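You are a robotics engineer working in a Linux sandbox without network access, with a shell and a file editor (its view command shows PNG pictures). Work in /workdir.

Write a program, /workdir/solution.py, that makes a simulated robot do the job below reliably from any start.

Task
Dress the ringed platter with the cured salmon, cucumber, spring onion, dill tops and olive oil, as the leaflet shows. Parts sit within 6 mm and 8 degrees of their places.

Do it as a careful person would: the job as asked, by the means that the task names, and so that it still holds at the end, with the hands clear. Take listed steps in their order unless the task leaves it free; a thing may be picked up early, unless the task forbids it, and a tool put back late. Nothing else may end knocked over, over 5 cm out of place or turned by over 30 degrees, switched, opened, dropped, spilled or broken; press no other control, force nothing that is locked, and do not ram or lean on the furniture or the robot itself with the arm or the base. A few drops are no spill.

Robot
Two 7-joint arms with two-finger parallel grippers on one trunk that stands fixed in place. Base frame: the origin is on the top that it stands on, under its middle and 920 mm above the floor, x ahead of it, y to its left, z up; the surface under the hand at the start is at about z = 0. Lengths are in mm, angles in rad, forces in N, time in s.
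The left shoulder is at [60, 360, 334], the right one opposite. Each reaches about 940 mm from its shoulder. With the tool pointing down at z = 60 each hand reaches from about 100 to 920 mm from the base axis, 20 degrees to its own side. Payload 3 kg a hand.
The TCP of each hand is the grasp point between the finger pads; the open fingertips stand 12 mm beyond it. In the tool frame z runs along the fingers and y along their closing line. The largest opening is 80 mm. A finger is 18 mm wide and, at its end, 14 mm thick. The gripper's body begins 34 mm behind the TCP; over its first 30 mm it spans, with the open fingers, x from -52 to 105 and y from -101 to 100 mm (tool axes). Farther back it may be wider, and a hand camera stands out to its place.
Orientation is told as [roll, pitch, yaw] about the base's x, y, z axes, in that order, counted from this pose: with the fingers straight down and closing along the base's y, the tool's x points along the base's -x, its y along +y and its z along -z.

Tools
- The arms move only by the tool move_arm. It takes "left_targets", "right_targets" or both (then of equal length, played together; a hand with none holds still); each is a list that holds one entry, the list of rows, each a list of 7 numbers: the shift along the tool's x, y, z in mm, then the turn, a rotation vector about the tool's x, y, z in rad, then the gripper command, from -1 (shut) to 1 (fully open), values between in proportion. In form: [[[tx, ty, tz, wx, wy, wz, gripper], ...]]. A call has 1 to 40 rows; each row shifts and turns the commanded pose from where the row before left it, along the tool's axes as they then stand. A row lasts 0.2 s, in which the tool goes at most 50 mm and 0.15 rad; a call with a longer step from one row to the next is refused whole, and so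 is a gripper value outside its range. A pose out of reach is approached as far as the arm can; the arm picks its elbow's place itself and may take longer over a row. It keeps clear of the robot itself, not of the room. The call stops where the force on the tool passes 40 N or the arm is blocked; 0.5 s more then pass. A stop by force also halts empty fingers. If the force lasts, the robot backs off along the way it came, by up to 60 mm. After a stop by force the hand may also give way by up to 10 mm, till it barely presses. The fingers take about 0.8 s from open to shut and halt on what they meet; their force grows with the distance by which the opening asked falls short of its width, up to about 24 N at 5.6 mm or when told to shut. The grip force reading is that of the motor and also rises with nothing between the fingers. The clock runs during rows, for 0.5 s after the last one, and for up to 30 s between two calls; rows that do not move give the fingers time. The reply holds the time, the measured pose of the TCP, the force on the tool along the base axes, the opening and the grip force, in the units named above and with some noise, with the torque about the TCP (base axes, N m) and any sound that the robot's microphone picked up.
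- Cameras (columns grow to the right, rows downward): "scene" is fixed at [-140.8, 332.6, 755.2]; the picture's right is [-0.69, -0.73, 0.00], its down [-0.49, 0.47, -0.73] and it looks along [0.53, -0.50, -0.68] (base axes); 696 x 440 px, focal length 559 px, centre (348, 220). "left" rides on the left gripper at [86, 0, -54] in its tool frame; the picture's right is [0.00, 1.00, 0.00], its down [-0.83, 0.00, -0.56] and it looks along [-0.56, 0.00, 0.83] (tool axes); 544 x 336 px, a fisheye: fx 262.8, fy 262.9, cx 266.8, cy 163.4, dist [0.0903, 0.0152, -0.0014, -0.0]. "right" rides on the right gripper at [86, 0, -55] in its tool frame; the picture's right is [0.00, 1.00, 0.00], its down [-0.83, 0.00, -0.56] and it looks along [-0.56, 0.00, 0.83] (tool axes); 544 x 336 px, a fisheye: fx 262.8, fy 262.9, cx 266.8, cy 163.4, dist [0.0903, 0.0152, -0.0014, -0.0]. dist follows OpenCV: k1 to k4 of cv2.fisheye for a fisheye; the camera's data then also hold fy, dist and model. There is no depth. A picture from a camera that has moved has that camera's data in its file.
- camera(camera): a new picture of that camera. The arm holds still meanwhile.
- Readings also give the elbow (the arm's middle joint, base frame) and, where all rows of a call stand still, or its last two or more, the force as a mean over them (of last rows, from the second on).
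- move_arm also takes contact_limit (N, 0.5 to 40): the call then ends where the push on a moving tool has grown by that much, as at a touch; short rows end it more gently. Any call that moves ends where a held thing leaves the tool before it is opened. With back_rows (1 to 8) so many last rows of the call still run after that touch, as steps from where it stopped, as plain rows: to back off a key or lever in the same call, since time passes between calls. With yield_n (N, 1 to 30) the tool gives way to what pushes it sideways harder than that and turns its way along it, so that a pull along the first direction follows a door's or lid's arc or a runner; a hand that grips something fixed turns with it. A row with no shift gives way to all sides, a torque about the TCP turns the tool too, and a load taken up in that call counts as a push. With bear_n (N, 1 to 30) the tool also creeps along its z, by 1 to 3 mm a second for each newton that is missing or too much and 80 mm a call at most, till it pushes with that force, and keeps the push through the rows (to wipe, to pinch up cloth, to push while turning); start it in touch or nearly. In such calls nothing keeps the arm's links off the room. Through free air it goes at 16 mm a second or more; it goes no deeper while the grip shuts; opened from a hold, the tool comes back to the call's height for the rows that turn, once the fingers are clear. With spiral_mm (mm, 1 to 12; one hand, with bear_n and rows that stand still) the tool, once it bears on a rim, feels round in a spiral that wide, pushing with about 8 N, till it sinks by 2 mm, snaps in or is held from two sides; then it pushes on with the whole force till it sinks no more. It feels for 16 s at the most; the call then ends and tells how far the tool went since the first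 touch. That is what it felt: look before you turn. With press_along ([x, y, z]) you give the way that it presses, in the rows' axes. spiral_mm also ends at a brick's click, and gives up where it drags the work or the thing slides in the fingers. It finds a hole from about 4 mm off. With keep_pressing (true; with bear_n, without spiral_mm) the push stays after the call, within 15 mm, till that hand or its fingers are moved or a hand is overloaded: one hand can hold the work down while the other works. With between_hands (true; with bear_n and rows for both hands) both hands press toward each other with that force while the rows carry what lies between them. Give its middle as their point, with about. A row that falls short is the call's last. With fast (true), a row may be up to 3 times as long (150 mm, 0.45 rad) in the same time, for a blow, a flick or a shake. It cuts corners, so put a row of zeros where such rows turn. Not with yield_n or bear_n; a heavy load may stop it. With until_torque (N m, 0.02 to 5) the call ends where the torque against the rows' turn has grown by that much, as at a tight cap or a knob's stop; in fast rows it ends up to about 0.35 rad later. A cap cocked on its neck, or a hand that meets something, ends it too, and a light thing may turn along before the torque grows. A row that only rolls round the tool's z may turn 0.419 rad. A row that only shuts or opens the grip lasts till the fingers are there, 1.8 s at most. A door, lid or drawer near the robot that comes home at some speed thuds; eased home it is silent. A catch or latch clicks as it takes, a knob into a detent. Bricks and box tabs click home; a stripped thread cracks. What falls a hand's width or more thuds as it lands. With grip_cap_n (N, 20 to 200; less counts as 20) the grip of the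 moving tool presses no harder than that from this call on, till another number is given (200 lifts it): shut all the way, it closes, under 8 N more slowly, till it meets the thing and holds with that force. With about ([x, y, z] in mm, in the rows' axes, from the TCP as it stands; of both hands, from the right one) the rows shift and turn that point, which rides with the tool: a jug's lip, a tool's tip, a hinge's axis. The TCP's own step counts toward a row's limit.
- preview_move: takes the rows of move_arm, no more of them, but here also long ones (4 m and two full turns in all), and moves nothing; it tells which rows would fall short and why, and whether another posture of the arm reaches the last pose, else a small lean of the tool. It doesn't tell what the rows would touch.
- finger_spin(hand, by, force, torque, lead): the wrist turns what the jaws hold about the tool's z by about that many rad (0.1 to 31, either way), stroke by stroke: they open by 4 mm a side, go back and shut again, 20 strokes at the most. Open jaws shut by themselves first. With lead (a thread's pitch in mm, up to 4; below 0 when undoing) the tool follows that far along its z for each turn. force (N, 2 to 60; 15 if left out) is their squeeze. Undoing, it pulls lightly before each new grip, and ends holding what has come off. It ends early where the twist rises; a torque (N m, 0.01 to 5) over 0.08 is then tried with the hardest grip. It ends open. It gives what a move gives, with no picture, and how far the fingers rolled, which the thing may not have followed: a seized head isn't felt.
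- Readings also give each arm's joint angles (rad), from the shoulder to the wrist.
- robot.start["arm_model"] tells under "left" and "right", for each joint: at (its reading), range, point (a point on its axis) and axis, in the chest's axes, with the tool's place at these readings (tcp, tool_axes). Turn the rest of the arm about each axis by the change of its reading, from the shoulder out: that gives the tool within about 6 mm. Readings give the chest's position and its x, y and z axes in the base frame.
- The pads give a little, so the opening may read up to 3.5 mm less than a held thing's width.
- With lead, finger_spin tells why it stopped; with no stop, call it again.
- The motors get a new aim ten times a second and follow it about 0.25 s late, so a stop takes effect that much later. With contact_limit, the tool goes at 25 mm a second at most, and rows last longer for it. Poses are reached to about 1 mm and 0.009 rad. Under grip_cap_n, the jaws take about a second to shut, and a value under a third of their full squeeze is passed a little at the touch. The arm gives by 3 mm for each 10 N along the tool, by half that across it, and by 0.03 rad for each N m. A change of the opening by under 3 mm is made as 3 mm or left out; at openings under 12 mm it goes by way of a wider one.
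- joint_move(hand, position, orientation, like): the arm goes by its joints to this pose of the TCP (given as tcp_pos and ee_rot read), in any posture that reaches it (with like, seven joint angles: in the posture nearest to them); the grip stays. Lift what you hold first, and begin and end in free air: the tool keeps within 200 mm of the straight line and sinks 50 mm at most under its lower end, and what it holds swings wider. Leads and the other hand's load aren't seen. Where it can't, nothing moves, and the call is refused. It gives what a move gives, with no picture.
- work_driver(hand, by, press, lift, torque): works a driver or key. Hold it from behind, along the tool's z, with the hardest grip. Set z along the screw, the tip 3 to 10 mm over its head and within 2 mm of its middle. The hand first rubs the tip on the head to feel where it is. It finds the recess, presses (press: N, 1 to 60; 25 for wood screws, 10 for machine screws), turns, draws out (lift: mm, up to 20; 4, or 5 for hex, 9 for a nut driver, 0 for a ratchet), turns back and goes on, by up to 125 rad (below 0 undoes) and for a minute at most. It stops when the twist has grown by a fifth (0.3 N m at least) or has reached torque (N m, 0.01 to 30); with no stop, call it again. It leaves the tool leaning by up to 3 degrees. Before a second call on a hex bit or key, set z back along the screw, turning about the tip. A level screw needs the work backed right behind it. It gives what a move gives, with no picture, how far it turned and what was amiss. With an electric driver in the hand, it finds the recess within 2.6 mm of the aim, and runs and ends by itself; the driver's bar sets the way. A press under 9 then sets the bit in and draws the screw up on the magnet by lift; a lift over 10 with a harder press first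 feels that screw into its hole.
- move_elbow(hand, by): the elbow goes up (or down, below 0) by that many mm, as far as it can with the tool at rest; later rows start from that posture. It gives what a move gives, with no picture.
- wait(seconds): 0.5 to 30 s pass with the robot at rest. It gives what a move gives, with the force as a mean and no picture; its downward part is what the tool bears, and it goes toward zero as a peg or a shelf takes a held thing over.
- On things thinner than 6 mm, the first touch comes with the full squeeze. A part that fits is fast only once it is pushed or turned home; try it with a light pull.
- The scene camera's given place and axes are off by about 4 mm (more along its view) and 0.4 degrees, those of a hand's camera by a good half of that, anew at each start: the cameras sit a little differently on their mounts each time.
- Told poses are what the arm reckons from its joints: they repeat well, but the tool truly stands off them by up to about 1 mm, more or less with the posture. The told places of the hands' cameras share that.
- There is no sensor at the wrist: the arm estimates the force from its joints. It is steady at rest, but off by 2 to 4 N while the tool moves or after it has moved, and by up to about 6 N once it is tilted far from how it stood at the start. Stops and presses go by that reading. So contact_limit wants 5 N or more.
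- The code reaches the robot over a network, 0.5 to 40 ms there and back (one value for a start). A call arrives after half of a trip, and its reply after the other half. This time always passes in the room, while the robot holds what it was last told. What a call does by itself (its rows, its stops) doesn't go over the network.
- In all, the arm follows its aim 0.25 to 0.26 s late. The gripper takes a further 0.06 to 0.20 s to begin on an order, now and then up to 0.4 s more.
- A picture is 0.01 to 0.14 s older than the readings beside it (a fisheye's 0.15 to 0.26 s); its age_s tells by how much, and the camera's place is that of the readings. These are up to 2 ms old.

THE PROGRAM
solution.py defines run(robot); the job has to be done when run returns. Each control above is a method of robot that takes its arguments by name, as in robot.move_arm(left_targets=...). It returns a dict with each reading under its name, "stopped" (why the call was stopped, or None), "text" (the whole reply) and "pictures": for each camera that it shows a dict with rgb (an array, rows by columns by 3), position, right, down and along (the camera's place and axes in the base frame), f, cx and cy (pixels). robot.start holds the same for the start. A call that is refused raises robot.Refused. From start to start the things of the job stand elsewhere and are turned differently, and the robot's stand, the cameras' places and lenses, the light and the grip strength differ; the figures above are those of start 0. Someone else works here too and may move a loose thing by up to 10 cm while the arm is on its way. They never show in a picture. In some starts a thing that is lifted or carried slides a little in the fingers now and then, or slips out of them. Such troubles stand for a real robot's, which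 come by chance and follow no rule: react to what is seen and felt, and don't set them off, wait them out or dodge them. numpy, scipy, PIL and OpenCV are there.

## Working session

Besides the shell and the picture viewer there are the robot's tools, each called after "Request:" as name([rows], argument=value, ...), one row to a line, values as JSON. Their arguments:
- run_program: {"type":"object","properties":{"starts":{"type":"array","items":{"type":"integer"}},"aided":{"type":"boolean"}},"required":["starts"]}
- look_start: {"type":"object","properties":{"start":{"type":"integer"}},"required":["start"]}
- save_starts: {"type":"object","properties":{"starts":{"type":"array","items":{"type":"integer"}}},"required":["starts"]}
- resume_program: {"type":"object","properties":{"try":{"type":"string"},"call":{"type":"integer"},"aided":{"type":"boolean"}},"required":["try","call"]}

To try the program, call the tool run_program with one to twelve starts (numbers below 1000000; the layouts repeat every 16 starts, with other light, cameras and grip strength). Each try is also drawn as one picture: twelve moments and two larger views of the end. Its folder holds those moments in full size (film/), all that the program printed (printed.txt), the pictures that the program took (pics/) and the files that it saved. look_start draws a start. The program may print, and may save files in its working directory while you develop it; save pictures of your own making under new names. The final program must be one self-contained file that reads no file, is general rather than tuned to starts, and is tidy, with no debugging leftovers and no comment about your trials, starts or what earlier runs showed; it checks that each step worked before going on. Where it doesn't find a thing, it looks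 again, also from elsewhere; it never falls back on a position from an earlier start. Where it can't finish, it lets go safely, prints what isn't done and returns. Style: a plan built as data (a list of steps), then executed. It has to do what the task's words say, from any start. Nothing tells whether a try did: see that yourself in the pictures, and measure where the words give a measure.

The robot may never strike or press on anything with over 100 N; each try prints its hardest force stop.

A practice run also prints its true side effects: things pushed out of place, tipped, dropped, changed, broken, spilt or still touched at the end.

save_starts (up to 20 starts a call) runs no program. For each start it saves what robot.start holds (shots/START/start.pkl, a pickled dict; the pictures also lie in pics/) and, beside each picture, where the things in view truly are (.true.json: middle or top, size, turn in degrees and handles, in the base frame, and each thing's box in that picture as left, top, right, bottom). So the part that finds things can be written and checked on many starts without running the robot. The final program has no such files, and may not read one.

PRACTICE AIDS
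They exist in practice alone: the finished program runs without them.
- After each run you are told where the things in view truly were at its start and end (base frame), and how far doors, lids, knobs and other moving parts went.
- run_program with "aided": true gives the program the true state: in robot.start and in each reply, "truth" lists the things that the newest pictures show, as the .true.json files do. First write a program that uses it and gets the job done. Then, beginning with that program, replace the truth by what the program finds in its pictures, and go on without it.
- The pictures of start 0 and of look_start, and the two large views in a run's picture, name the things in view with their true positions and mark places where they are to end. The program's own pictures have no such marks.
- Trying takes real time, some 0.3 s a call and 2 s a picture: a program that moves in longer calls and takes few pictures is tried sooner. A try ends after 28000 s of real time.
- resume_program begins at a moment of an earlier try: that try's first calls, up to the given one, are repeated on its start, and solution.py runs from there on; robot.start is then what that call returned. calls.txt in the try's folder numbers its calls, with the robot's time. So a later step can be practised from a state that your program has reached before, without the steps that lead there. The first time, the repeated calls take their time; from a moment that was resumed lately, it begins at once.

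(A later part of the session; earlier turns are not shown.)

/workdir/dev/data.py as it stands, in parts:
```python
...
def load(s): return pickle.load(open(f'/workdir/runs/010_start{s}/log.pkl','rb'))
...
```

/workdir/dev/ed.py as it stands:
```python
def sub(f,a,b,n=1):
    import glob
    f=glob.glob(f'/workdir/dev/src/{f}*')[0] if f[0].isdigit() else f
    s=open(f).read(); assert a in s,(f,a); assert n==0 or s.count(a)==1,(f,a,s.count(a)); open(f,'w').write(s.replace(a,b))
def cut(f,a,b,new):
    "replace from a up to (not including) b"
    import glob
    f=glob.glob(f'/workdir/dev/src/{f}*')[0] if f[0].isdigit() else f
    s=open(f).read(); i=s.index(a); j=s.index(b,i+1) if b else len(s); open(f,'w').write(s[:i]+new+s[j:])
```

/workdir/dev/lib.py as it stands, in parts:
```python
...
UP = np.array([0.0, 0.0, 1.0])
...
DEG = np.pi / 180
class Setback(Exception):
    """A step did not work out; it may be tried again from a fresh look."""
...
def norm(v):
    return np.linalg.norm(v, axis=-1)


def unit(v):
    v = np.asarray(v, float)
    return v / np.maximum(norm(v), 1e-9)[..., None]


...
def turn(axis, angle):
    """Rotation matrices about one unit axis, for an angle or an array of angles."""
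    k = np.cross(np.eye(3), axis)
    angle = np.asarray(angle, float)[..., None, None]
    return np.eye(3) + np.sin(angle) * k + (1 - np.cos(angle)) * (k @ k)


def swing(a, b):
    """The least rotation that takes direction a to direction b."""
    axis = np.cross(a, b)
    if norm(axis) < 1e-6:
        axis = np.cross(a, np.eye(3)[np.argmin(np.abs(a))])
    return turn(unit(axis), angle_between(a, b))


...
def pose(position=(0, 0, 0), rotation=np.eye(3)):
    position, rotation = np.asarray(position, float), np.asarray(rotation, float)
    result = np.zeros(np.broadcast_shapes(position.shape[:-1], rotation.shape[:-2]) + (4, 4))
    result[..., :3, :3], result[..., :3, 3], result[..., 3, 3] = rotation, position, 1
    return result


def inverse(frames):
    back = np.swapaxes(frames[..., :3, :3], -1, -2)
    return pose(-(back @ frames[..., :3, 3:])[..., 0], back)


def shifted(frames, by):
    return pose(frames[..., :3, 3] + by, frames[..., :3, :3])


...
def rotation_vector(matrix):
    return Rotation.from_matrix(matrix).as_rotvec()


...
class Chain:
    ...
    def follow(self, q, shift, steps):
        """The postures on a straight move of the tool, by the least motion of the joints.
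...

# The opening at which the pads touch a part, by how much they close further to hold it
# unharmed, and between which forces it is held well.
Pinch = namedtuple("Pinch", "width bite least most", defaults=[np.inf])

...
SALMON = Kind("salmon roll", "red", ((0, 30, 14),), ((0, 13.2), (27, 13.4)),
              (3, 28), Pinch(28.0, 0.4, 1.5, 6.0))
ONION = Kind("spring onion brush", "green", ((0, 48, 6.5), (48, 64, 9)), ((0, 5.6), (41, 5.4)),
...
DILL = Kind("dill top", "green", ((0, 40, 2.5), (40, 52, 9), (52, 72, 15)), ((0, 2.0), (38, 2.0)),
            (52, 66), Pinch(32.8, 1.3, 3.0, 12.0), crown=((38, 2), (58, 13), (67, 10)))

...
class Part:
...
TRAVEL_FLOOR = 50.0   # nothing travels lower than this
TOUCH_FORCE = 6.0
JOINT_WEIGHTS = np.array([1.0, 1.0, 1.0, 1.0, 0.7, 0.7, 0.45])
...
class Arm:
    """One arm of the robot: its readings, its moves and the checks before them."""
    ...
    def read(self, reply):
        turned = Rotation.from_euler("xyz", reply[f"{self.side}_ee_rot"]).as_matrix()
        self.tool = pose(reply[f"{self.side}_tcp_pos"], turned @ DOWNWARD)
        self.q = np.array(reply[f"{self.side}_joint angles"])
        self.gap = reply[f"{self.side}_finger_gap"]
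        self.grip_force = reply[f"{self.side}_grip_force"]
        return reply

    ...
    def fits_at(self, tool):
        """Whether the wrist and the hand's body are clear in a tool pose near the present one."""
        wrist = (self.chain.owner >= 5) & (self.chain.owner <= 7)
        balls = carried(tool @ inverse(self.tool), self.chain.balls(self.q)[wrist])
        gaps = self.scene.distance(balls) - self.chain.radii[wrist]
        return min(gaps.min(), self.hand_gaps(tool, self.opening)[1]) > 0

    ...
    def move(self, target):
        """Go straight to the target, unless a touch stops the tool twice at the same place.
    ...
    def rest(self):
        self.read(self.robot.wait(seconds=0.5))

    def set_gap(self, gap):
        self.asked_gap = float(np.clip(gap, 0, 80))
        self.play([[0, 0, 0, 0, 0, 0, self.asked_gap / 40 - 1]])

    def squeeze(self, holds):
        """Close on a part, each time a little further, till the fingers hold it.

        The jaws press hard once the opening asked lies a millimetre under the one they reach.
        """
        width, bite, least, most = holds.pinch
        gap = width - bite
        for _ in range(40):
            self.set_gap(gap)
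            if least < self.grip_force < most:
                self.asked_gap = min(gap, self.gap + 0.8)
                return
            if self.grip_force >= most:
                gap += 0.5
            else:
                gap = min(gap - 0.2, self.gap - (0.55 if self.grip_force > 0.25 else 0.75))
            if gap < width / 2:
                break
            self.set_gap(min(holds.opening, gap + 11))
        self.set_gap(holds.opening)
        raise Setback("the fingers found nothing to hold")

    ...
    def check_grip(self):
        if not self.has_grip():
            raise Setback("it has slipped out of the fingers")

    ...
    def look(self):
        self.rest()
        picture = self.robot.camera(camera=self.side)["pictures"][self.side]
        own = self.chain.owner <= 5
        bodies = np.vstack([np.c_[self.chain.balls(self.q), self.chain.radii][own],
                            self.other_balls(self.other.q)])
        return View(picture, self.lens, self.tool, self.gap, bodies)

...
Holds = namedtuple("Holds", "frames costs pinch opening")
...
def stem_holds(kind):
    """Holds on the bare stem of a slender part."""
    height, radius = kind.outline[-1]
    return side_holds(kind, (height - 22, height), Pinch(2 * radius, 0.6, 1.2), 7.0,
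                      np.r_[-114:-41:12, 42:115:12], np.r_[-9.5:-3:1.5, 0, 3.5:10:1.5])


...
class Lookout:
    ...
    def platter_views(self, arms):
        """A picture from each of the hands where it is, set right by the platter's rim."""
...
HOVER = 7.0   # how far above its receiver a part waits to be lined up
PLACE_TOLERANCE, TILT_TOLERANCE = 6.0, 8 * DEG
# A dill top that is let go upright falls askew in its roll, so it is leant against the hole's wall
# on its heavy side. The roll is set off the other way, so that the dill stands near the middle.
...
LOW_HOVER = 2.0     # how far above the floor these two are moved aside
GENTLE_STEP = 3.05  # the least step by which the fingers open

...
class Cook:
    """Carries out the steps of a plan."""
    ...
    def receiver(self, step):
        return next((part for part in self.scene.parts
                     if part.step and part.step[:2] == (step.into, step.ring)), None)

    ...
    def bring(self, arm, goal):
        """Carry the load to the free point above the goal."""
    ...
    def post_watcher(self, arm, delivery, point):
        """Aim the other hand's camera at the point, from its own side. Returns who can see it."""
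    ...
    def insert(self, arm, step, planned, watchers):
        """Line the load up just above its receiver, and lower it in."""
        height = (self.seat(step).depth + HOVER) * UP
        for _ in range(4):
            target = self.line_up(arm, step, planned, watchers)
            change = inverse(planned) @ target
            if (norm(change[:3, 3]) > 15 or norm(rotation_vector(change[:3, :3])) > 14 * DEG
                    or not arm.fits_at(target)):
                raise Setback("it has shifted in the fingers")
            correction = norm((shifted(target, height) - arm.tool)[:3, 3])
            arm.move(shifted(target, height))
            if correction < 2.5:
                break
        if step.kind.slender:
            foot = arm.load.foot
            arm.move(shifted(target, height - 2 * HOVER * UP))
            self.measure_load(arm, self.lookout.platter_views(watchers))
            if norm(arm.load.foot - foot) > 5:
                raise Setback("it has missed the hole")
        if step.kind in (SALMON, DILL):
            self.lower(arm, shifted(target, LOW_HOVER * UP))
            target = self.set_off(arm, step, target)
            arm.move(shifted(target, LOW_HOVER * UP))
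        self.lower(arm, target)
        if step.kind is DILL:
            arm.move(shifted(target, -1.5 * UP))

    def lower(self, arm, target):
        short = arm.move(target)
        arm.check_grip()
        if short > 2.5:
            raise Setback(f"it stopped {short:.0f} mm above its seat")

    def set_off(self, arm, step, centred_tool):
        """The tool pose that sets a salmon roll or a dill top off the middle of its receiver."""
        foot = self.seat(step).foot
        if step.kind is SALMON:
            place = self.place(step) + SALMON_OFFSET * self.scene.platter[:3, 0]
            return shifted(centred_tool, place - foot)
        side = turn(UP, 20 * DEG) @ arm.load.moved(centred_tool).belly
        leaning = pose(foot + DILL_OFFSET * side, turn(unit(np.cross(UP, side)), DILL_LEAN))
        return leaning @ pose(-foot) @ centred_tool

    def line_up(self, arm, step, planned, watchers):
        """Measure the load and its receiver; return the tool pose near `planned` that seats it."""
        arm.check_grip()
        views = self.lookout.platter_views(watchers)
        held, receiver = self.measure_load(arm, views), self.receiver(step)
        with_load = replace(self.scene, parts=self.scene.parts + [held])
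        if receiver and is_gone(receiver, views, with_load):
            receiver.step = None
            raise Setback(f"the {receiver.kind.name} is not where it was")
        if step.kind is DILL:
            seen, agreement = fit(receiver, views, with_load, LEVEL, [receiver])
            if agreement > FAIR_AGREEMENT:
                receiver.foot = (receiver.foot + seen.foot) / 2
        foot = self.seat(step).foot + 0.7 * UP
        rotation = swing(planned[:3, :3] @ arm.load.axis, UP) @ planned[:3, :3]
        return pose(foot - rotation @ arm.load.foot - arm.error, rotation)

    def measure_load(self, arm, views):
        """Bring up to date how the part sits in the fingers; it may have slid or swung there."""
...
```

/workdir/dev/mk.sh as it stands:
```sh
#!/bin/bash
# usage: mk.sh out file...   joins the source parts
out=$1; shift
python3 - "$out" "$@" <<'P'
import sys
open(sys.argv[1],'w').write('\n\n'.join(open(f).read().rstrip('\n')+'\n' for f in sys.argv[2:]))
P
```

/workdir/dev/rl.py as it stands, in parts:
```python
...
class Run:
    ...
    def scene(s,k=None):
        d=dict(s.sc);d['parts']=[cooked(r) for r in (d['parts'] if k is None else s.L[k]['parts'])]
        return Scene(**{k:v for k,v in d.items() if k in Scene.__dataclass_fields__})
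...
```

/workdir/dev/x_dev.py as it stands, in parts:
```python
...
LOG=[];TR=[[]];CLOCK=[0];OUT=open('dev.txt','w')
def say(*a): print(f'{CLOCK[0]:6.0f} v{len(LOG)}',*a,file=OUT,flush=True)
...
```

```bash
cd /workdir/dev; cat > /tmp/e.py <<'E'
from ed import *
sub('30','''# The opening at which the pads touch a part, by how much they close further to hold it
# unharmed, and between which forces it is held well.
Pinch = namedtuple("Pinch", "width bite least most", defaults=[np.inf])''','''# The opening at which the pads touch a part, by how much they close further to hold it
# unharmed, from which force on it is held well, and by how much a looser grip is tightened.
Pinch = namedtuple("Pinch", "width bite least step", defaults=[1.5])''')
sub('30','Pinch(28.0, 0.4, 1.5, 6.0)','Pinch(28.0, 4.0, 3.0)')
sub('30','Pinch(32.8, 1.3, 3.0, 12.0)','Pinch(32.8, 1.3, 3.0, 0.2)')
sub('70','Pinch(2 * radius, 0.6, 1.2)','Pinch(2 * radius, 0.6, 1.2, 0.2)')
sub('60','TOUCH_FORCE = 6.0','TOUCH_FORCE, GRIP_CAP = 6.0, 20.0')
sub('60','self.asked_gap / 40 - 1]])','self.asked_gap / 40 - 1]], grip_cap_n=GRIP_CAP)')
cut('60','        """Close on a part, each','            if gap < width / 2:','''        """Close on a part, each time a little further, till the fingers hold it."""
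        width, bite, least, step = holds.pinch
        gap = width - bite
        for _ in range(40):
            self.set_gap(gap)
            if self.grip_force > least:
                self.asked_gap = min(gap, self.gap + 0.8)
                return
            gap = min(gap - step, self.gap - 0.7)
''')
cut('85','# A dill top that is let go','GENTLE_STEP','''# A dill top that is let go in the middle of its hole falls askew, so its stem is laid along the
# hole's wall on its heavy side, foot first. The roll is set off the other way to make up for that.
DILL_OFFSET, SALMON_OFFSET = 3.3, 3.5
LOW_HOVER = 2.0     # how far above the floor these two are moved aside
''')
cut('85','        if step.kind in (SALMON, DILL):','    def lower','''        if step.kind in (SALMON, DILL):
            self.lower(arm, shifted(target, LOW_HOVER * UP))
        if step.kind is SALMON:
            place = self.place(step) + SALMON_OFFSET * self.scene.platter[:3, 0]
            target = shifted(target, place - self.seat(step).foot)
            arm.move(shifted(target, LOW_HOVER * UP))
        if step.kind is DILL:
            self.stand_against_wall(arm, target, self.seat(step).foot)
        else:
            self.lower(arm, target)

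''')
cut('85','    def set_off','    def line_up','''    def stand_against_wall(self, arm, centred_tool, foot):
        """Slide a dill top's foot to the wall of its hole, plant it, and let the head follow."""
        side = turn(UP, 30 * DEG) @ arm.load.moved(centred_tool).belly
        foot_first = pose(foot + DILL_OFFSET * side, turn(unit(np.cross(side, UP)), DEG))
        target = foot_first @ pose(-foot) @ centred_tool
        for shift in (LOW_HOVER * UP, -1.5 * UP, side - 1.5 * UP):
            arm.move(shifted(target, shift))
        arm.check_grip()

''')
E
PYTHONPATH=. python3 /tmp/e.py; grep -n -A14 "def squeeze" src/60_arm.py; grep -n -B3 -A3 "^GENTLE" src/85_cook.py; grep -n "def lower\|def line_up" src/85_cook.py
cat > x_exp.py <<'E'
# ---- experiment: each dill is set in several ways
VARIANTS=dict(G=(30,-1,1.5,0,1.0,0),J=(40,-1,1.5,0,1.6,0),K=(40,-.5,.8,0,1.3,0),P=(30,-1,1.5,1,1.0,0),Q=(40,0,1.0,1,1.0,0),R=(35,1,.5,1,0,0),S=(35,-.5,1.0,1,0,2))
def EXTRA(env):
    robot,C=env['robot'],env['C'];rnd=np.random.default_rng(int(time.time()*1000)%100000);V=[None]
    def tr(name,p): return min((t for t in TR[0] if name in t['name']),key=lambda t:norm((t['centre']-p)[:2]))
    def squeeze(s,holds):
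        sq(s,holds)
        if holds.pinch==SALMON.pinch:
            for _ in range(6): s.rest();s.set_gap(holds.opening);sq(s,holds)
    sq=Arm.squeeze;Arm.squeeze=squeeze
    def insert(s,arm,step,planned,watchers):
        height=(s.seat(step).depth+HOVER)*UP
        for _ in range(4):
            target=s.line_up(arm,step,planned,watchers);change=inverse(planned)@target
            if norm(change[:3,3])>15 or norm(rotation_vector(change[:3,:3]))>14*DEG or not arm.fits_at(target): raise Setback('it has shifted in the fingers')
            correction=norm((shifted(target,height)-arm.tool)[:3,3]);arm.move(shifted(target,height))
            if correction<2.5: break
        foot=arm.load.foot;arm.move(shifted(target,height-2*HOVER*UP));s.measure_load(arm,s.lookout.platter_views(watchers))
        if norm(arm.load.foot-foot)>5: raise Setback('it has missed the hole')
        if arm.move(shifted(target,LOW_HOVER*UP))>2.5: raise Setback('short')
        ang,lean,press,firm,nudge,rock=V[0]
        foot=s.seat(step).foot;side=turn(UP,ang*DEG)@arm.load.moved(target).belly;V[1:]=[side]
        at=lambda a:pose(foot+3.3*side,turn(unit(np.cross(UP,side)),a*DEG))@pose(-foot)@target
        arm.move(shifted(at(lean),LOW_HOVER*UP));arm.move(shifted(at(lean),-press*UP))
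        if nudge or rock: arm.move(shifted(at(lean+rock),nudge*side-press*UP))
        arm.check_grip()
    def deliver(s,arm,step):
        if step.kind is not DILL: return d0(s,arm,step)
        seat=s.seat(step);delivery=s.bring(arm,seat);watchers=s.post_watcher(arm,delivery,seat.foot+(seat.depth+10)*UP)
        load0=arm.load;home=s.place(step)+1.5*s.scene.platter[:3,0];rec=s.receiver(step)
        names=list(rnd.permutation(list(VARIANTS))) if s.attempts[step]<3 else ['G']
        while len(names)>1 and VARIANTS[names[0]][3]!=(arm.grip_force>13): rnd.shuffle(names)
        for i,n in enumerate(names):
            V[0]=VARIANTS[n]
            try: insert(s,arm,step,delivery.tool,watchers)
            except Setback: arm.move(shifted(delivery.tool,delivery.way));raise
            p=arm.load.moved(arm.tool);b=unit(p.belly*[1,1,0]);F=np.array([b,np.cross(UP,b)]);low=arm.tool;grip=f'{arm.gap:.0f}/{arm.grip_force:.0f}';k=len(LOG)
            def state():
                for w in watchers: w.look()
                return tr('dill',p.middle),tr('salmon',p.middle)
            def show(d,m): return f"T{d['tilt']} {F@(np.array(d['centre'])-m['centre'])} z{d['centre'][2]:.0f} y{d['yaw']:.0f}"
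            s0=tr('salmon',p.middle);d1,s1=state()
            while arm.asked_gap<arm.opening-2*GENTLE_STEP: arm.set_gap(arm.asked_gap+GENTLE_STEP);arm.rest()
            arm.set_gap(arm.opening);d2,s2=state()
            say('TRIAL',n,k,len(watchers),arm.side[0],grip,'push %.1f'%(V[1]@(np.array(s1['centre'])-s0['centre'])),show(d1,s1),'->',show(d2,s2),'i',i)
            d3,s3=d2,s2
            if n==names[-1] or d3['tilt']>15: arm.move(shifted(low,delivery.way));break
            moved=(np.array(d3['centre'])-d1['centre'])*[1,1,0];way=unit(moved+0.8*V[1]);axis=unit(UP+d3['tilt']*DEG*way)
            stem=np.array(d3['centre'])-turn(UP,d3['yaw']*DEG)@[1.6,-2.45,0]
            rot=swing(delivery.tool[:3,:3]@load0.axis,axis)@delivery.tool[:3,:3];again=pose(stem-rot@load0.at(36),rot)
            if not arm.fits_at(again): again=low
            arm.move(again)
            try: arm.squeeze(Holds(None,None,Pinch(32.8,5.5,3.0) if VARIANTS[names[i+1]][3] else DILL.pinch._replace(bite=2.5),arm.opening))
            except Setback: arm.move(shifted(low,delivery.way));break
            arm.load=Part(DILL,stem-36*axis,axis,b).moved(inverse(arm.tool))
            back=(home-s3['centre'])*[1,1,0];up=pose(stem-16*axis,swing(axis,UP))@pose(16*axis-stem)@arm.tool
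            drag=(home-(stem-16*axis))*[1,1,0]+1.7*unit(back)
            arm.move(shifted(up,2*UP));arm.move(shifted(up,2*UP+drag));arm.move(shifted(up,(seat.depth+HOVER)*UP+drag-1.7*unit(back)))
            watchers[-1].look();rec.foot=np.r_[tr('salmon',p.middle)['centre'][:2],rec.foot[2]]
        arm.load=None;p.step=step;s.scene.parts.append(p);arm.set_gap(80)
    d0=Cook.deliver;Cook.deliver=deliver
E
./mk.sh lib.py src/*.py; ./mk.sh ../solution.py src/*.py x_dev.py x_exp.py; python3 -c "import ast;ast.parse(open('../solution.py').read())"
```

```text
272:    def squeeze(self, holds):
273-        """Close on a part, each time a little further, till the fingers hold it."""
274-        width, bite, least, step = holds.pinch
275-        gap = width - bite
276-        for _ in range(40):
277-            self.set_gap(gap)
278-            if self.grip_force > least:
279-                self.asked_gap = min(gap, self.gap + 0.8)
280-                return
281-            gap = min(gap - step, self.gap - 0.7)
282-            if gap < width / 2:
283-                break
284-            self.set_gap(min(holds.opening, gap + 11))
285-        self.set_gap(holds.opening)
286-        raise Setback("the fingers found nothing to hold")
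19-# hole's wall on its heavy side, foot first. The roll is set off the other way to make up for that.
20-DILL_OFFSET, SALMON_OFFSET = 3.3, 3.5
21-LOW_HOVER = 2.0     # how far above the floor these two are moved aside
22:GENTLE_STEP = 3.05  # the least step by which the fingers open
23-
24-
25-def describe(step):
236:    def lower(self, arm, target):
251:    def line_up(self, arm, step, planned, watchers):
```

Request:
run_program(starts=[130,131,132,133,134,135,136,137,138,139,98,107], aided=true)

```text
start 130: the program ran to its end; ended at 2418 s after 2106 calls; force stops 0; side effects: none; picture: runs/053_start130/film.png
truly, at the start (base frame, mm): ringed platter middle [350.0, -70.0, 7.0], turned -90.0 degrees; cucumber cup middle [212.0, 209.0, 21.0], turned -90.0 degrees; salmon roll middle [175.0, -121.0, 15.0], turned 57.0 degrees; dill top middle [621.0, 189.0, 6.0], turned -107.0 degrees; cucumber ribbon curl middle [189.0, -42.0, 14.0], turned 118.0 degrees; spring onion brush middle [477.0, 207.0, 37.0], turned -88.0 degrees; cucumber cup middle [380.0, 193.0, 13.0], turned -138.0 degrees; salmon roll middle [413.0, -228.0, 14.0], turned -81.0 degrees; dill top middle [504.0, -18.0, 6.0], turned 155.0 degrees; cucumber ribbon curl middle [273.0, 145.0, 22.0], turned -20.0 degrees; spring onion brush middle [479.0, 143.0, 37.0], turned -88.0 degrees; cucumber cup middle [212.0, 81.0, 21.0], turned -40.0 degrees; salmon roll middle [495.0, -94.0, 15.0], turned 44.0 degrees; dill top middle [504.0, -151.0, 6.0], turned -12.0 degrees; cucumber ribbon curl middle [273.0, 81.0, 22.0], turned 50.0 degrees; spring onion brush middle [481.0, 79.0, 37.0], turned -88.0 degrees
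truly, at the end (base frame, mm): ringed platter middle [350.0, -70.0, 7.0], turned -90.0 degrees; cucumber cup middle [318.0, -10.0, 22.0], turned -94.0 degrees; salmon roll middle [316.0, -11.0, 33.0], turned 99.0 degrees; dill top middle [312.0, -129.0, 54.0], turned -147.0 degrees; cucumber ribbon curl middle [282.0, -71.0, 23.0], turned 149.0 degrees; spring onion brush middle [282.0, -71.0, 41.0], turned -99.0 degrees; cucumber cup middle [317.0, -128.0, 22.0], turned -171.0 degrees; salmon roll middle [317.0, -128.0, 33.0], turned 177.0 degrees; dill top middle [422.0, -69.0, 54.0], turned 165.0 degrees; cucumber ribbon curl middle [384.0, -128.0, 23.0], turned -21.0 degrees; spring onion brush middle [384.0, -129.0, 41.0], turned -104.0 degrees; cucumber cup middle [419.0, -69.0, 22.0], turned -72.0 degrees; salmon roll middle [421.0, -69.0, 33.0], turned 58.0 degrees; dill top middle [311.0, -13.0, 54.0], turned -131.0 degrees; cucumber ribbon curl middle [385.0, -11.0, 23.0], turned 69.0 degrees; spring onion brush middle [386.0, -12.0, 41.0], turned -76.0 degrees
the dill top on ring 1: it has slipped out of the fingers
415 views 3153 s

start 131: the program ran to its end; ended at 1947 s after 1311 calls; force stops 0; side effects: bites roll0 broken; bites roll1 broken; bites roll2 broken; picture: runs/053_start131/film.png
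truly, at the start (base frame, mm): ringed platter middle [346.0, -125.0, 7.0], turned -90.0 degrees; cucumber cup middle [424.0, 61.0, 13.0], turned 153.0 degrees; salmon roll middle [481.0, -317.0, 15.0], turned -171.0 degrees; dill top middle [588.0, 167.0, 6.0], turned -166.0 degrees; cucumber ribbon curl middle [432.0, 153.0, 14.0], turned -95.0 degrees; spring onion brush middle [495.0, 138.0, 37.0], turned -90.0 degrees; cucumber cup middle [212.0, 95.0, 21.0], turned -65.0 degrees; salmon roll middle [235.0, -407.0, 23.0], turned 20.0 degrees; dill top middle [359.0, 98.0, 6.0], turned -152.0 degrees; cucumber ribbon curl middle [313.0, 158.0, 19.0], turned -178.0 degrees; spring onion brush middle [495.0, 74.0, 37.0], turned -90.0 degrees; cucumber cup middle [212.0, 31.0, 21.0], turned -40.0 degrees; salmon roll middle [316.0, -367.0, 23.0], turned -130.0 degrees; dill top middle [356.0, 30.0, 6.0], turned -147.0 degrees; cucumber ribbon curl middle [175.0, -90.0, 14.0], turned -85.0 degrees; spring onion brush middle [495.0, 10.0, 37.0], turned -90.0 degrees
truly, at the end (base frame, mm): ringed platter middle [346.0, -125.0, 7.0], turned -90.0 degrees; cucumber cup middle [417.0, -125.0, 22.0], turned 180.0 degrees; salmon roll middle [481.0, -317.0, 15.0], turned -171.0 degrees; dill top middle [588.0, 167.0, 6.0], turned -166.0 degrees; cucumber ribbon curl middle [381.0, -184.0, 23.0], turned -108.0 degrees; spring onion brush middle [381.0, -184.0, 41.0], turned -134.0 degrees; cucumber cup middle [313.0, -183.0, 22.0], turned 55.0 degrees; salmon roll middle [316.0, -68.0, 33.0], turned -19.0 degrees; dill top middle [414.0, -130.0, 54.0], turned -151.0 degrees; cucumber ribbon curl middle [279.0, -125.0, 23.0], turned 97.0 degrees; spring onion brush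 middle [279.0, -125.0, 41.0], turned -70.0 degrees; cucumber cup middle [315.0, -66.0, 22.0], turned -92.0 degrees; salmon roll middle [419.0, -130.0, 33.0], turned 122.0 degrees; dill top middle [378.0, -143.0, 36.0], turned -52.0 degrees; cucumber ribbon curl middle [379.0, -66.0, 23.0], turned -43.0 degrees; spring onion brush middle [379.0, -66.0, 41.0], turned -99.0 degrees
the salmon roll on ring 1: it has slipped out of the fingers
the salmon roll on ring 3: it does not sit in its place
the salmon roll on ring 3: no hand can take the salmon roll where it is
270 views 2392 s

start 132: the program ran to its end; ended at 2268 s after 1825 calls; force stops 0; side effects: bites roll0 broken; bites roll1 broken; bites roll2 broken; picture: runs/053_start132/film.png
truly, at the start (base frame, mm): ringed platter middle [350.0, -120.0, 7.0], turned -90.0 degrees; cucumber cup middle [212.0, 159.0, 21.0], turned -90.0 degrees; salmon roll middle [172.0, -257.0, 15.0], turned -176.0 degrees; dill top middle [630.0, 136.0, 6.0], turned -85.0 degrees; cucumber ribbon curl middle [379.0, 67.0, 14.0], turned -179.0 degrees; spring onion brush middle [495.0, 138.0, 37.0], turned -90.0 degrees; cucumber cup middle [212.0, 95.0, 21.0], turned -65.0 degrees; salmon roll middle [184.0, -403.0, 15.0], turned 93.0 degrees; dill top middle [518.0, -60.0, 6.0], turned 107.0 degrees; cucumber ribbon curl middle [189.0, -140.0, 14.0], turned -68.0 degrees; spring onion brush middle [495.0, 74.0, 37.0], turned -90.0 degrees; cucumber cup middle [183.0, 3.0, 21.0], turned -160.0 degrees; salmon roll middle [271.0, -439.0, 15.0], turned 116.0 degrees; dill top middle [442.0, 192.0, 6.0], turned -34.0 degrees; cucumber ribbon curl middle [311.0, 50.0, 20.0], turned -58.0 degrees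; spring onion brush middle [495.0, 10.0, 37.0], turned -90.0 degrees
truly, at the end (base frame, mm): ringed platter middle [350.0, -120.0, 7.0], turned -90.0 degrees; cucumber cup middle [319.0, -179.0, 22.0], turned -138.0 degrees; salmon roll middle [422.0, -122.0, 33.0], turned -42.0 degrees; dill top middle [313.0, -178.0, 54.0], turned -151.0 degrees; cucumber ribbon curl middle [384.0, -63.0, 23.0], turned -157.0 degrees; spring onion brush middle [384.0, -178.0, 41.0], turned -80.0 degrees; cucumber cup middle [315.0, -61.0, 22.0], turned -93.0 degrees; salmon roll middle [318.0, -178.0, 33.0], turned 84.0 degrees; dill top middle [417.0, -120.0, 53.0], turned -157.0 degrees; cucumber ribbon curl middle [282.0, -120.0, 23.0], turned 148.0 degrees; spring onion brush middle [283.0, -120.0, 41.0], turned -81.0 degrees; cucumber cup middle [420.0, -119.0, 22.0], turned 108.0 degrees; salmon roll middle [316.0, -64.0, 33.0], turned -61.0 degrees; dill top middle [315.0, -63.0, 54.0], turned -139.0 degrees; cucumber ribbon curl middle [384.0, -179.0, 23.0], turned 127.0 degrees; spring onion brush middle [384.0, -62.0, 41.0], turned -78.0 degrees
the salmon roll on ring 3: the left arm refused a move: it found no way there; nothing moved
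the dill top on ring 1: it has slipped out of the fingers
the dill top on ring 1: it has slipped out of the fingers
325 views 2726 s

start 133: the program ran to its end; ended at 1984 s after 1662 calls; force stops 0; side effects: bites roll1 broken; picture: runs/053_start133/film.png
truly, at the start (base frame, mm): ringed platter middle [350.0, -120.0, 7.0], turned -90.0 degrees; cucumber cup middle [363.0, 144.0, 13.0], turned 175.0 degrees; salmon roll middle [179.0, -99.0, 15.0], turned 8.0 degrees; dill top middle [428.0, 150.0, 6.0], turned -105.0 degrees; cucumber ribbon curl middle [409.0, 71.0, 14.0], turned 41.0 degrees; spring onion brush middle [495.0, 138.0, 37.0], turned -90.0 degrees; cucumber cup middle [191.0, 129.0, 21.0], turned 127.0 degrees; salmon roll middle [176.0, -186.0, 15.0], turned -40.0 degrees; dill top middle [591.0, 118.0, 6.0], turned 120.0 degrees; cucumber ribbon curl middle [273.0, 95.0, 22.0], turned -20.0 degrees; spring onion brush middle [495.0, 74.0, 37.0], turned -90.0 degrees; cucumber cup middle [212.0, 31.0, 21.0], turned -40.0 degrees; salmon roll middle [514.0, -208.0, 15.0], turned 169.0 degrees; dill top middle [443.0, -309.0, 6.0], turned -94.0 degrees; cucumber ribbon curl middle [273.0, 31.0, 22.0], turned 50.0 degrees; spring onion brush middle [495.0, 10.0, 37.0], turned -90.0 degrees
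truly, at the end (base frame, mm): ringed platter middle [350.0, -120.0, 7.0], turned -90.0 degrees; cucumber cup middle [317.0, -60.0, 22.0], turned -161.0 degrees; salmon roll middle [316.0, -60.0, 33.0], turned 26.0 degrees; dill top middle [312.0, -61.0, 54.0], turned -143.0 degrees; cucumber ribbon curl middle [385.0, -60.0, 23.0], turned 95.0 degrees; spring onion brush middle [384.0, -178.0, 41.0], turned -85.0 degrees; cucumber cup middle [318.0, -179.0, 22.0], turned 90.0 degrees; salmon roll middle [320.0, -178.0, 33.0], turned -37.0 degrees; dill top middle [327.0, -193.0, 46.0], turned 177.0 degrees; cucumber ribbon curl middle [384.0, -178.0, 23.0], turned -82.0 degrees; spring onion brush middle [283.0, -120.0, 41.0], turned -95.0 degrees; cucumber cup middle [419.0, -118.0, 22.0], turned -65.0 degrees; salmon roll middle [418.0, -119.0, 33.0], turned 176.0 degrees; dill top middle [414.0, -118.0, 54.0], turned -178.0 degrees; cucumber ribbon curl middle [282.0, -120.0, 23.0], turned -14.0 degrees; spring onion brush middle [386.0, -60.0, 41.0], turned -74.0 degrees
the dill top on ring 5: it has shifted in the fingers
323 views 2667 s

start 134: the program ran to its end; ended at 2490 s after 2251 calls; force stops 0; side effects: bites roll0 broken; picture: runs/053_start134/film.png
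truly, at the start (base frame, mm): ringed platter middle [350.0, -320.0, 7.0], turned -90.0 degrees; cucumber cup middle [193.0, -296.0, 13.0], turned -80.0 degrees; salmon roll middle [304.0, -565.0, 23.0], turned 128.0 degrees; dill top middle [425.0, -144.0, 6.0], turned -48.0 degrees; cucumber ribbon curl middle [357.0, -138.0, 14.0], turned -79.0 degrees; spring onion brush middle [509.0, -48.0, 37.0], turned -89.0 degrees; cucumber cup middle [173.0, -83.0, 19.0], turned 103.0 degrees; salmon roll middle [186.0, -406.0, 15.0], turned -117.0 degrees; dill top middle [433.0, -51.0, 6.0], turned 95.0 degrees; cucumber ribbon curl middle [342.0, -58.0, 14.0], turned 106.0 degrees; spring onion brush middle [510.0, -112.0, 37.0], turned -89.0 degrees; cucumber cup middle [174.0, -162.0, 20.0], turned -74.0 degrees; salmon roll middle [495.0, -596.0, 15.0], turned -75.0 degrees; dill top middle [527.0, -269.0, 6.0], turned 154.0 degrees; cucumber ribbon curl middle [273.0, -169.0, 22.0], turned 50.0 degrees; spring onion brush middle [511.0, -176.0, 37.0], turned -89.0 degrees
truly, at the end (base frame, mm): ringed platter middle [350.0, -320.0, 7.0], turned -90.0 degrees; cucumber cup middle [419.0, -319.0, 22.0], turned -13.0 degrees; salmon roll middle [316.0, -264.0, 33.0], turned 1.0 degrees; dill top middle [414.0, -321.0, 54.0], turned -130.0 degrees; cucumber ribbon curl middle [384.0, -261.0, 23.0], turned -122.0 degrees; spring onion brush middle [385.0, -379.0, 41.0], turned -126.0 degrees; cucumber cup middle [317.0, -378.0, 22.0], turned 98.0 degrees; salmon roll middle [419.0, -319.0, 33.0], turned -48.0 degrees; dill top middle [313.0, -265.0, 54.0], turned -146.0 degrees; cucumber ribbon curl middle [384.0, -379.0, 23.0], turned 82.0 degrees; spring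 onion brush middle [281.0, -320.0, 41.0], turned 108.0 degrees; cucumber cup middle [317.0, -261.0, 22.0], turned -83.0 degrees; salmon roll middle [316.0, -378.0, 33.0], turned 179.0 degrees; dill top middle [312.0, -374.0, 54.0], turned 171.0 degrees; cucumber ribbon curl middle [282.0, -320.0, 23.0], turned -163.0 degrees; spring onion brush middle [384.0, -260.0, 41.0], turned -76.0 degrees
the cucumber cup on ring 1: the right arm refused a move: it found no way there; nothing moved
the dill top on ring 1: it has slipped out of the fingers
420 views 3270 s

start 135: the program ran to its end; ended at 3067 s after 2535 calls; force stops 0; side effects: bites roll0 broken; bites roll1 broken; bites roll2 broken; picture: runs/053_start135/film.png
truly, at the start (base frame, mm): ringed platter middle [350.0, -120.0, 7.0], turned -90.0 degrees; salmon roll middle [425.0, -298.0, 14.0], turned 92.0 degrees; dill top middle [506.0, 168.0, 41.0], turned -94.0 degrees; cucumber ribbon curl middle [341.0, 154.0, 14.0], turned -17.0 degrees; spring onion brush middle [506.0, 139.0, 37.0], turned -93.0 degrees; cucumber cup middle [212.0, 95.0, 21.0], turned -65.0 degrees; salmon roll middle [498.0, -376.0, 15.0], turned 55.0 degrees; dill top middle [434.0, 158.0, 6.0], turned 5.0 degrees; cucumber ribbon curl middle [418.0, 63.0, 14.0], turned -52.0 degrees; spring onion brush middle [503.0, 76.0, 37.0], turned -93.0 degrees; cucumber cup middle [187.0, -82.0, 13.0], turned -96.0 degrees; salmon roll middle [502.0, -220.0, 15.0], turned -72.0 degrees; dill top middle [598.0, 103.0, 6.0], turned -131.0 degrees; cucumber ribbon curl middle [175.0, -183.0, 14.0], turned 128.0 degrees; spring onion brush middle [499.0, 12.0, 37.0], turned -93.0 degrees; olive oil dish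 middle [415.0, -360.0, 18.0], turned 22.0 degrees
truly, at the end (base frame, mm): ringed platter middle [350.0, -120.0, 7.0], turned -90.0 degrees; cucumber cup middle [316.0, -179.0, 22.0], turned -125.0 degrees; salmon roll middle [319.0, -60.0, 33.0], turned -96.0 degrees; dill top middle [298.0, -72.0, 20.0], turned 12.0 degrees; cucumber ribbon curl middle [384.0, -179.0, 23.0], turned -50.0 degrees; spring onion brush middle [384.0, -179.0, 41.0], turned 10.0 degrees; cucumber cup middle [319.0, -61.0, 22.0], turned -120.0 degrees; salmon roll middle [316.0, -180.0, 33.0], turned 62.0 degrees; dill top middle [413.0, -119.0, 54.0], turned -178.0 degrees; cucumber ribbon curl middle [384.0, -61.0, 23.0], turned 9.0 degrees; spring onion brush middle [281.0, -121.0, 41.0], turned -85.0 degrees; cucumber cup middle [417.0, -118.0, 22.0], turned -99.0 degrees; salmon roll middle [417.0, -120.0, 33.0], turned -53.0 degrees; dill top middle [311.0, -181.0, 54.0], turned -148.0 degrees; cucumber ribbon curl middle [281.0, -122.0, 23.0], turned -52.0 degrees; spring onion brush middle [384.0, -61.0, 41.0], turned -75.0 degrees
the salmon roll on ring 3: it has slipped out of the fingers
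the dill top on ring 1: it has slipped out of the fingers
the dill top on ring 3: it has slipped out of the fingers
488 views 3808 s

start 136: the program ran to its end; ended at 2637 s after 2240 calls; force stops 0; side effects: bites roll0 broken; bites roll1 broken; bites roll2 broken; picture: runs/053_start136/film.png
truly, at the start (base frame, mm): ringed platter middle [350.0, -170.0, 7.0], turned -90.0 degrees; cucumber cup middle [203.0, 76.0, 21.0], turned 11.0 degrees; salmon roll middle [191.0, -461.0, 19.0], turned -120.0 degrees; dill top middle [512.0, -97.0, 6.0], turned 22.0 degrees; cucumber ribbon curl middle [620.0, 89.0, 14.0], turned 120.0 degrees; spring onion brush middle [498.0, 112.0, 37.0], turned -88.0 degrees; cucumber cup middle [425.0, -1.0, 13.0], turned 41.0 degrees; salmon roll middle [510.0, -307.0, 15.0], turned 73.0 degrees; dill top middle [391.0, 90.0, 6.0], turned 115.0 degrees; cucumber ribbon curl middle [304.0, 36.0, 22.0], turned -94.0 degrees; spring onion brush middle [500.0, 48.0, 37.0], turned -88.0 degrees; cucumber cup middle [175.0, -147.0, 13.0], turned -26.0 degrees; salmon roll middle [454.0, -426.0, 15.0], turned 60.0 degrees; dill top middle [501.0, -185.0, 6.0], turned -20.0 degrees; cucumber ribbon curl middle [188.0, -270.0, 14.0], turned -155.0 degrees; spring onion brush middle [503.0, -16.0, 37.0], turned -88.0 degrees
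truly, at the end (base frame, mm): ringed platter middle [350.0, -170.0, 7.0], turned -90.0 degrees; cucumber cup middle [316.0, -229.0, 22.0], turned 137.0 degrees; salmon roll middle [315.0, -111.0, 33.0], turned -95.0 degrees; dill top middle [314.0, -109.0, 54.0], turned -141.0 degrees; cucumber ribbon curl middle [281.0, -169.0, 23.0], turned 48.0 degrees; spring onion brush middle [385.0, -229.0, 41.0], turned -121.0 degrees; cucumber cup middle [417.0, -170.0, 22.0], turned 31.0 degrees; salmon roll middle [414.0, -170.0, 33.0], turned 104.0 degrees; dill top middle [310.0, -228.0, 54.0], turned -159.0 degrees; cucumber ribbon curl middle [383.0, -112.0, 23.0], turned -78.0 degrees; spring onion brush middle [282.0, -169.0, 41.0], turned 75.0 degrees; cucumber cup middle [316.0, -111.0, 22.0], turned 29.0 degrees; salmon roll middle [314.0, -228.0, 33.0], turned -37.0 degrees; dill top middle [410.0, -167.0, 54.0], turned -175.0 degrees; cucumber ribbon curl middle [385.0, -228.0, 23.0], turned 24.0 degrees; spring onion brush middle [382.0, -112.0, 41.0], turned -94.0 degrees
the cucumber curl on ring 4: the right arm refused a move: it found no way there; nothing moved
the salmon roll on ring 3: it has slipped out of the fingers
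the salmon roll on ring 3: the salmon roll is not where it was
413 views 3299 s

start 137: the program ran to its end; ended at 3164 s after 2412 calls; force stops 0; side effects: bites roll0 broken; picture: runs/053_start137/film.png
truly, at the start (base frame, mm): ringed platter middle [350.0, -220.0, 7.0], turned -90.0 degrees; cucumber cup middle [212.0, 59.0, 21.0], turned -90.0 degrees; salmon roll middle [510.0, -367.0, 15.0], turned -37.0 degrees; dill top middle [598.0, 102.0, 6.0], turned 103.0 degrees; cucumber ribbon curl middle [389.0, -32.0, 14.0], turned 86.0 degrees; spring onion brush middle [495.0, 38.0, 37.0], turned -90.0 degrees; cucumber cup middle [176.0, -227.0, 13.0], turned -109.0 degrees; salmon roll middle [191.0, -299.0, 15.0], turned -73.0 degrees; dill top middle [466.0, 70.0, 22.0], turned 31.0 degrees; cucumber ribbon curl middle [313.0, -13.0, 19.0], turned 60.0 degrees; spring onion brush middle [495.0, -26.0, 37.0], turned -90.0 degrees; cucumber cup middle [212.0, -69.0, 21.0], turned -40.0 degrees; salmon roll middle [277.0, -538.0, 14.0], turned -179.0 degrees; dill top middle [596.0, 14.0, 6.0], turned -180.0 degrees; cucumber ribbon curl middle [516.0, -184.0, 14.0], turned 109.0 degrees; spring onion brush middle [495.0, -90.0, 37.0], turned -90.0 degrees
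truly, at the end (base frame, mm): ringed platter middle [350.0, -220.0, 7.0], turned -90.0 degrees; cucumber cup middle [318.0, -278.0, 22.0], turned 33.0 degrees; salmon roll middle [422.0, -223.0, 33.0], turned -11.0 degrees; dill top middle [316.0, -161.0, 54.0], turned -160.0 degrees; cucumber ribbon curl middle [384.0, -161.0, 23.0], turned 111.0 degrees; spring onion brush middle [384.0, -278.0, 41.0], turned -112.0 degrees; cucumber cup middle [420.0, -219.0, 22.0], turned 65.0 degrees; salmon roll middle [319.0, -279.0, 33.0], turned -65.0 degrees; dill top middle [370.0, -206.0, 38.0], turned 101.0 degrees; cucumber ribbon curl middle [283.0, -219.0, 23.0], turned 61.0 degrees; spring onion brush middle [284.0, -220.0, 41.0], turned 86.0 degrees; cucumber cup middle [318.0, -160.0, 22.0], turned -128.0 degrees; salmon roll middle [316.0, -161.0, 33.0], turned 50.0 degrees; dill top middle [368.0, -199.0, 34.0], turned -139.0 degrees; cucumber ribbon curl middle [384.0, -278.0, 23.0], turned 129.0 degrees; spring onion brush middle [383.0, -161.0, 41.0], turned -80.0 degrees
the salmon roll on ring 3: the fingers met something on their way to the salmon roll
the dill top on ring 1: it has shifted in the fingers
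the dill top on ring 1: it has slipped out of the fingers
510 views 3663 s

start 138: the program ran to its end; ended at 2647 s after 2145 calls; force stops 0; side effects: bites roll0 broken; bites roll1 broken; bites dill1 broken; picture: runs/053_start138/film.png
truly, at the start (base frame, mm): ringed platter middle [350.0, -120.0, 7.0], turned -90.0 degrees; cucumber cup middle [269.0, 145.0, 21.0], turned 144.0 degrees; salmon roll middle [500.0, -215.0, 15.0], turned -93.0 degrees; dill top middle [624.0, 143.0, 6.0], turned -67.0 degrees; cucumber ribbon curl middle [348.0, 132.0, 14.0], turned 114.0 degrees; spring onion brush middle [506.0, 143.0, 37.0], turned -88.0 degrees; cucumber cup middle [168.0, 8.0, 18.0], turned 116.0 degrees; salmon roll middle [354.0, -317.0, 23.0], turned 174.0 degrees; dill top middle [418.0, 125.0, 6.0], turned 13.0 degrees; cucumber ribbon curl middle [516.0, -99.0, 14.0], turned 142.0 degrees; spring onion brush middle [509.0, 79.0, 37.0], turned -88.0 degrees; cucumber cup middle [186.0, -146.0, 13.0], turned -37.0 degrees; salmon roll middle [490.0, -288.0, 15.0], turned -11.0 degrees; dill top middle [403.0, 64.0, 6.0], turned -83.0 degrees; cucumber ribbon curl middle [271.0, 55.0, 22.0], turned 34.0 degrees; spring onion brush middle [511.0, 15.0, 37.0], turned -88.0 degrees
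truly, at the end (base frame, mm): ringed platter middle [350.0, -120.0, 7.0], turned -90.0 degrees; cucumber cup middle [317.0, -63.0, 22.0], turned 41.0 degrees; salmon roll middle [420.0, -121.0, 33.0], turned -90.0 degrees; dill top middle [624.0, 143.0, 6.0], turned -67.0 degrees; cucumber ribbon curl middle [385.0, -179.0, 23.0], turned 62.0 degrees; spring onion brush middle [385.0, -180.0, 41.0], turned -102.0 degrees; cucumber cup middle [419.0, -120.0, 22.0], turned 165.0 degrees; salmon roll middle [313.0, -62.0, 33.0], turned 157.0 degrees; dill top middle [310.0, -177.0, 54.0], turned -152.0 degrees; cucumber ribbon curl middle [384.0, -61.0, 23.0], turned 175.0 degrees; spring onion brush middle [282.0, -119.0, 41.0], turned -76.0 degrees; cucumber cup middle [318.0, -178.0, 22.0], turned -101.0 degrees; salmon roll middle [316.0, -178.0, 33.0], turned 27.0 degrees; dill top middle [415.0, -121.0, 54.0], turned -139.0 degrees; cucumber ribbon curl middle [282.0, -118.0, 23.0], turned -34.0 degrees; spring onion brush middle [385.0, -61.0, 41.0], turned -71.0 degrees
the salmon roll on ring 3: it does not sit in its place
the salmon roll on ring 3: the cucumber cup is not where it was
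the cucumber cup on ring 3: no cucumber cup is to be seen
448 views 3220 s

start 139: the program ran to its end; ended at 2337 s after 2144 calls; force stops 0; side effects: bites roll0 broken; picture: runs/053_start139/film.png
truly, at the start (base frame, mm): ringed platter middle [350.0, -220.0, 7.0], turned -90.0 degrees; cucumber cup middle [196.0, 31.0, 21.0], turned -169.0 degrees; salmon roll middle [350.0, -542.0, 14.0], turned 3.0 degrees; dill top middle [573.0, 15.0, 6.0], turned 115.0 degrees; cucumber ribbon curl middle [353.0, 33.0, 14.0], turned -81.0 degrees; spring onion brush middle [495.0, 38.0, 37.0], turned -90.0 degrees; cucumber cup middle [276.0, 9.0, 21.0], turned 78.0 degrees; salmon roll middle [171.0, -457.0, 15.0], turned 14.0 degrees; dill top middle [440.0, -62.0, 6.0], turned 118.0 degrees; cucumber ribbon curl middle [200.0, -157.0, 14.0], turned 91.0 degrees; spring onion brush middle [495.0, -26.0, 37.0], turned -90.0 degrees; cucumber cup middle [362.0, -41.0, 13.0], turned 128.0 degrees; salmon roll middle [462.0, -452.0, 15.0], turned -171.0 degrees; dill top middle [423.0, 42.0, 6.0], turned 20.0 degrees; cucumber ribbon curl middle [273.0, -69.0, 22.0], turned 50.0 degrees; spring onion brush middle [495.0, -90.0, 37.0], turned -90.0 degrees
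truly, at the end (base frame, mm): ringed platter middle [350.0, -220.0, 7.0], turned -90.0 degrees; cucumber cup middle [315.0, -280.0, 22.0], turned -100.0 degrees; salmon roll middle [317.0, -279.0, 33.0], turned -117.0 degrees; dill top middle [320.0, -281.0, 54.0], turned -19.0 degrees; cucumber ribbon curl middle [385.0, -280.0, 23.0], turned -159.0 degrees; spring onion brush middle [385.0, -280.0, 41.0], turned -127.0 degrees; cucumber cup middle [317.0, -161.0, 22.0], turned 13.0 degrees; salmon roll middle [316.0, -161.0, 33.0], turned 54.0 degrees; dill top middle [412.0, -223.0, 54.0], turned -127.0 degrees; cucumber ribbon curl middle [281.0, -220.0, 23.0], turned 128.0 degrees; spring onion brush middle [282.0, -220.0, 41.0], turned 57.0 degrees; cucumber cup middle [418.0, -219.0, 22.0], turned 105.0 degrees; salmon roll middle [417.0, -221.0, 33.0], turned -128.0 degrees; dill top middle [310.0, -161.0, 54.0], turned -147.0 degrees; cucumber ribbon curl middle [384.0, -159.0, 23.0], turned 55.0 degrees; spring onion brush middle [384.0, -160.0, 41.0], turned -87.0 degrees
394 views 3026 s

start 98: the program ran to its end; ended at 2821 s after 2364 calls; force stops 0; side effects: bites roll1 broken; picture: runs/053_start98/film.png
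truly, at the start (base frame, mm): ringed platter middle [350.0, -70.0, 7.0], turned -90.0 degrees; cucumber cup middle [212.0, 209.0, 21.0], turned -90.0 degrees; salmon roll middle [175.0, -121.0, 15.0], turned 57.0 degrees; dill top middle [621.0, 189.0, 6.0], turned -107.0 degrees; cucumber ribbon curl middle [189.0, -42.0, 14.0], turned 118.0 degrees; spring onion brush middle [477.0, 207.0, 37.0], turned -88.0 degrees; cucumber cup middle [380.0, 193.0, 13.0], turned -138.0 degrees; salmon roll middle [413.0, -228.0, 14.0], turned -81.0 degrees; dill top middle [504.0, -18.0, 6.0], turned 155.0 degrees; cucumber ribbon curl middle [273.0, 145.0, 22.0], turned -20.0 degrees; spring onion brush middle [479.0, 143.0, 37.0], turned -88.0 degrees; cucumber cup middle [212.0, 81.0, 21.0], turned -40.0 degrees; salmon roll middle [495.0, -94.0, 15.0], turned 44.0 degrees; dill top middle [504.0, -151.0, 6.0], turned -12.0 degrees; cucumber ribbon curl middle [273.0, 81.0, 22.0], turned 50.0 degrees; spring onion brush middle [481.0, 79.0, 37.0], turned -88.0 degrees
truly, at the end (base frame, mm): ringed platter middle [350.0, -70.0, 7.0], turned -90.0 degrees; cucumber cup middle [316.0, -13.0, 22.0], turned -92.0 degrees; salmon roll middle [315.0, -15.0, 33.0], turned 130.0 degrees; dill top middle [412.0, -68.0, 54.0], turned -160.0 degrees; cucumber ribbon curl middle [281.0, -71.0, 23.0], turned 49.0 degrees; spring onion brush middle [383.0, -130.0, 41.0], turned -123.0 degrees; cucumber cup middle [315.0, -128.0, 22.0], turned -140.0 degrees; salmon roll middle [314.0, -130.0, 33.0], turned 180.0 degrees; dill top middle [313.0, -128.0, 53.0], turned -147.0 degrees; cucumber ribbon curl middle [383.0, -129.0, 23.0], turned -17.0 degrees; spring onion brush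 middle [282.0, -72.0, 41.0], turned -117.0 degrees; cucumber cup middle [418.0, -68.0, 22.0], turned -138.0 degrees; salmon roll middle [417.0, -69.0, 33.0], turned 59.0 degrees; dill top middle [317.0, -16.0, 54.0], turned -64.0 degrees; cucumber ribbon curl middle [384.0, -11.0, 23.0], turned 28.0 degrees; spring onion brush middle [384.0, -12.0, 41.0], turned -110.0 degrees
the dill top on ring 1: it has slipped out of the fingers
the dill top on ring 1: it has slipped out of the fingers
the dill top on ring 1: the fingers met something on their way to the dill top
426 views 3421 s

start 107: the program ran to its end; ended at 2377 s after 2001 calls; force stops 2, the hardest at 45 N; side effects: bites roll0 broken; bites roll1 broken; picture: runs/053_start107/film.png
truly, at the start (base frame, mm): ringed platter middle [350.0, -220.0, 7.0], turned -90.0 degrees; cucumber cup middle [196.0, 31.0, 21.0], turned -169.0 degrees; salmon roll middle [350.0, -542.0, 14.0], turned 3.0 degrees; dill top middle [573.0, 15.0, 6.0], turned 115.0 degrees; cucumber ribbon curl middle [353.0, 33.0, 14.0], turned -81.0 degrees; spring onion brush middle [495.0, 38.0, 37.0], turned -90.0 degrees; cucumber cup middle [276.0, 9.0, 21.0], turned 78.0 degrees; salmon roll middle [171.0, -457.0, 15.0], turned 14.0 degrees; dill top middle [440.0, -62.0, 6.0], turned 118.0 degrees; cucumber ribbon curl middle [200.0, -157.0, 14.0], turned 91.0 degrees; spring onion brush middle [495.0, -26.0, 37.0], turned -90.0 degrees; cucumber cup middle [362.0, -41.0, 13.0], turned 128.0 degrees; salmon roll middle [462.0, -452.0, 15.0], turned -171.0 degrees; dill top middle [423.0, 42.0, 6.0], turned 20.0 degrees; cucumber ribbon curl middle [273.0, -69.0, 22.0], turned 50.0 degrees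; spring onion brush middle [495.0, -90.0, 37.0], turned -90.0 degrees
truly, at the end (base frame, mm): ringed platter middle [350.0, -220.0, 7.0], turned -90.0 degrees; cucumber cup middle [315.0, -281.0, 22.0], turned -93.0 degrees; salmon roll middle [263.0, 13.0, 22.0], turned 12.0 degrees; dill top middle [316.0, -166.0, 54.0], turned -135.0 degrees; cucumber ribbon curl middle [385.0, -279.0, 23.0], turned -134.0 degrees; spring onion brush middle [384.0, -279.0, 41.0], turned -126.0 degrees; cucumber cup middle [318.0, -162.0, 22.0], turned 21.0 degrees; salmon roll middle [318.0, -164.0, 33.0], turned 52.0 degrees; dill top middle [242.0, 12.0, 14.0], turned 140.0 degrees; cucumber ribbon curl middle [281.0, -221.0, 23.0], turned 122.0 degrees; spring onion brush middle [281.0, -220.0, 41.0], turned 45.0 degrees; cucumber cup middle [417.0, -219.0, 22.0], turned 92.0 degrees; salmon roll middle [418.0, -220.0, 33.0], turned -129.0 degrees; dill top middle [415.0, -222.0, 54.0], turned -149.0 degrees; cucumber ribbon curl middle [384.0, -161.0, 23.0], turned 52.0 degrees; spring onion brush middle [385.0, -161.0, 41.0], turned -94.0 degrees
the salmon roll on ring 5: no salmon roll is to be seen
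the salmon roll on ring 5: no salmon roll is to be seen
the salmon roll on ring 5: no salmon roll is to be seen
407 views 2855 s
```

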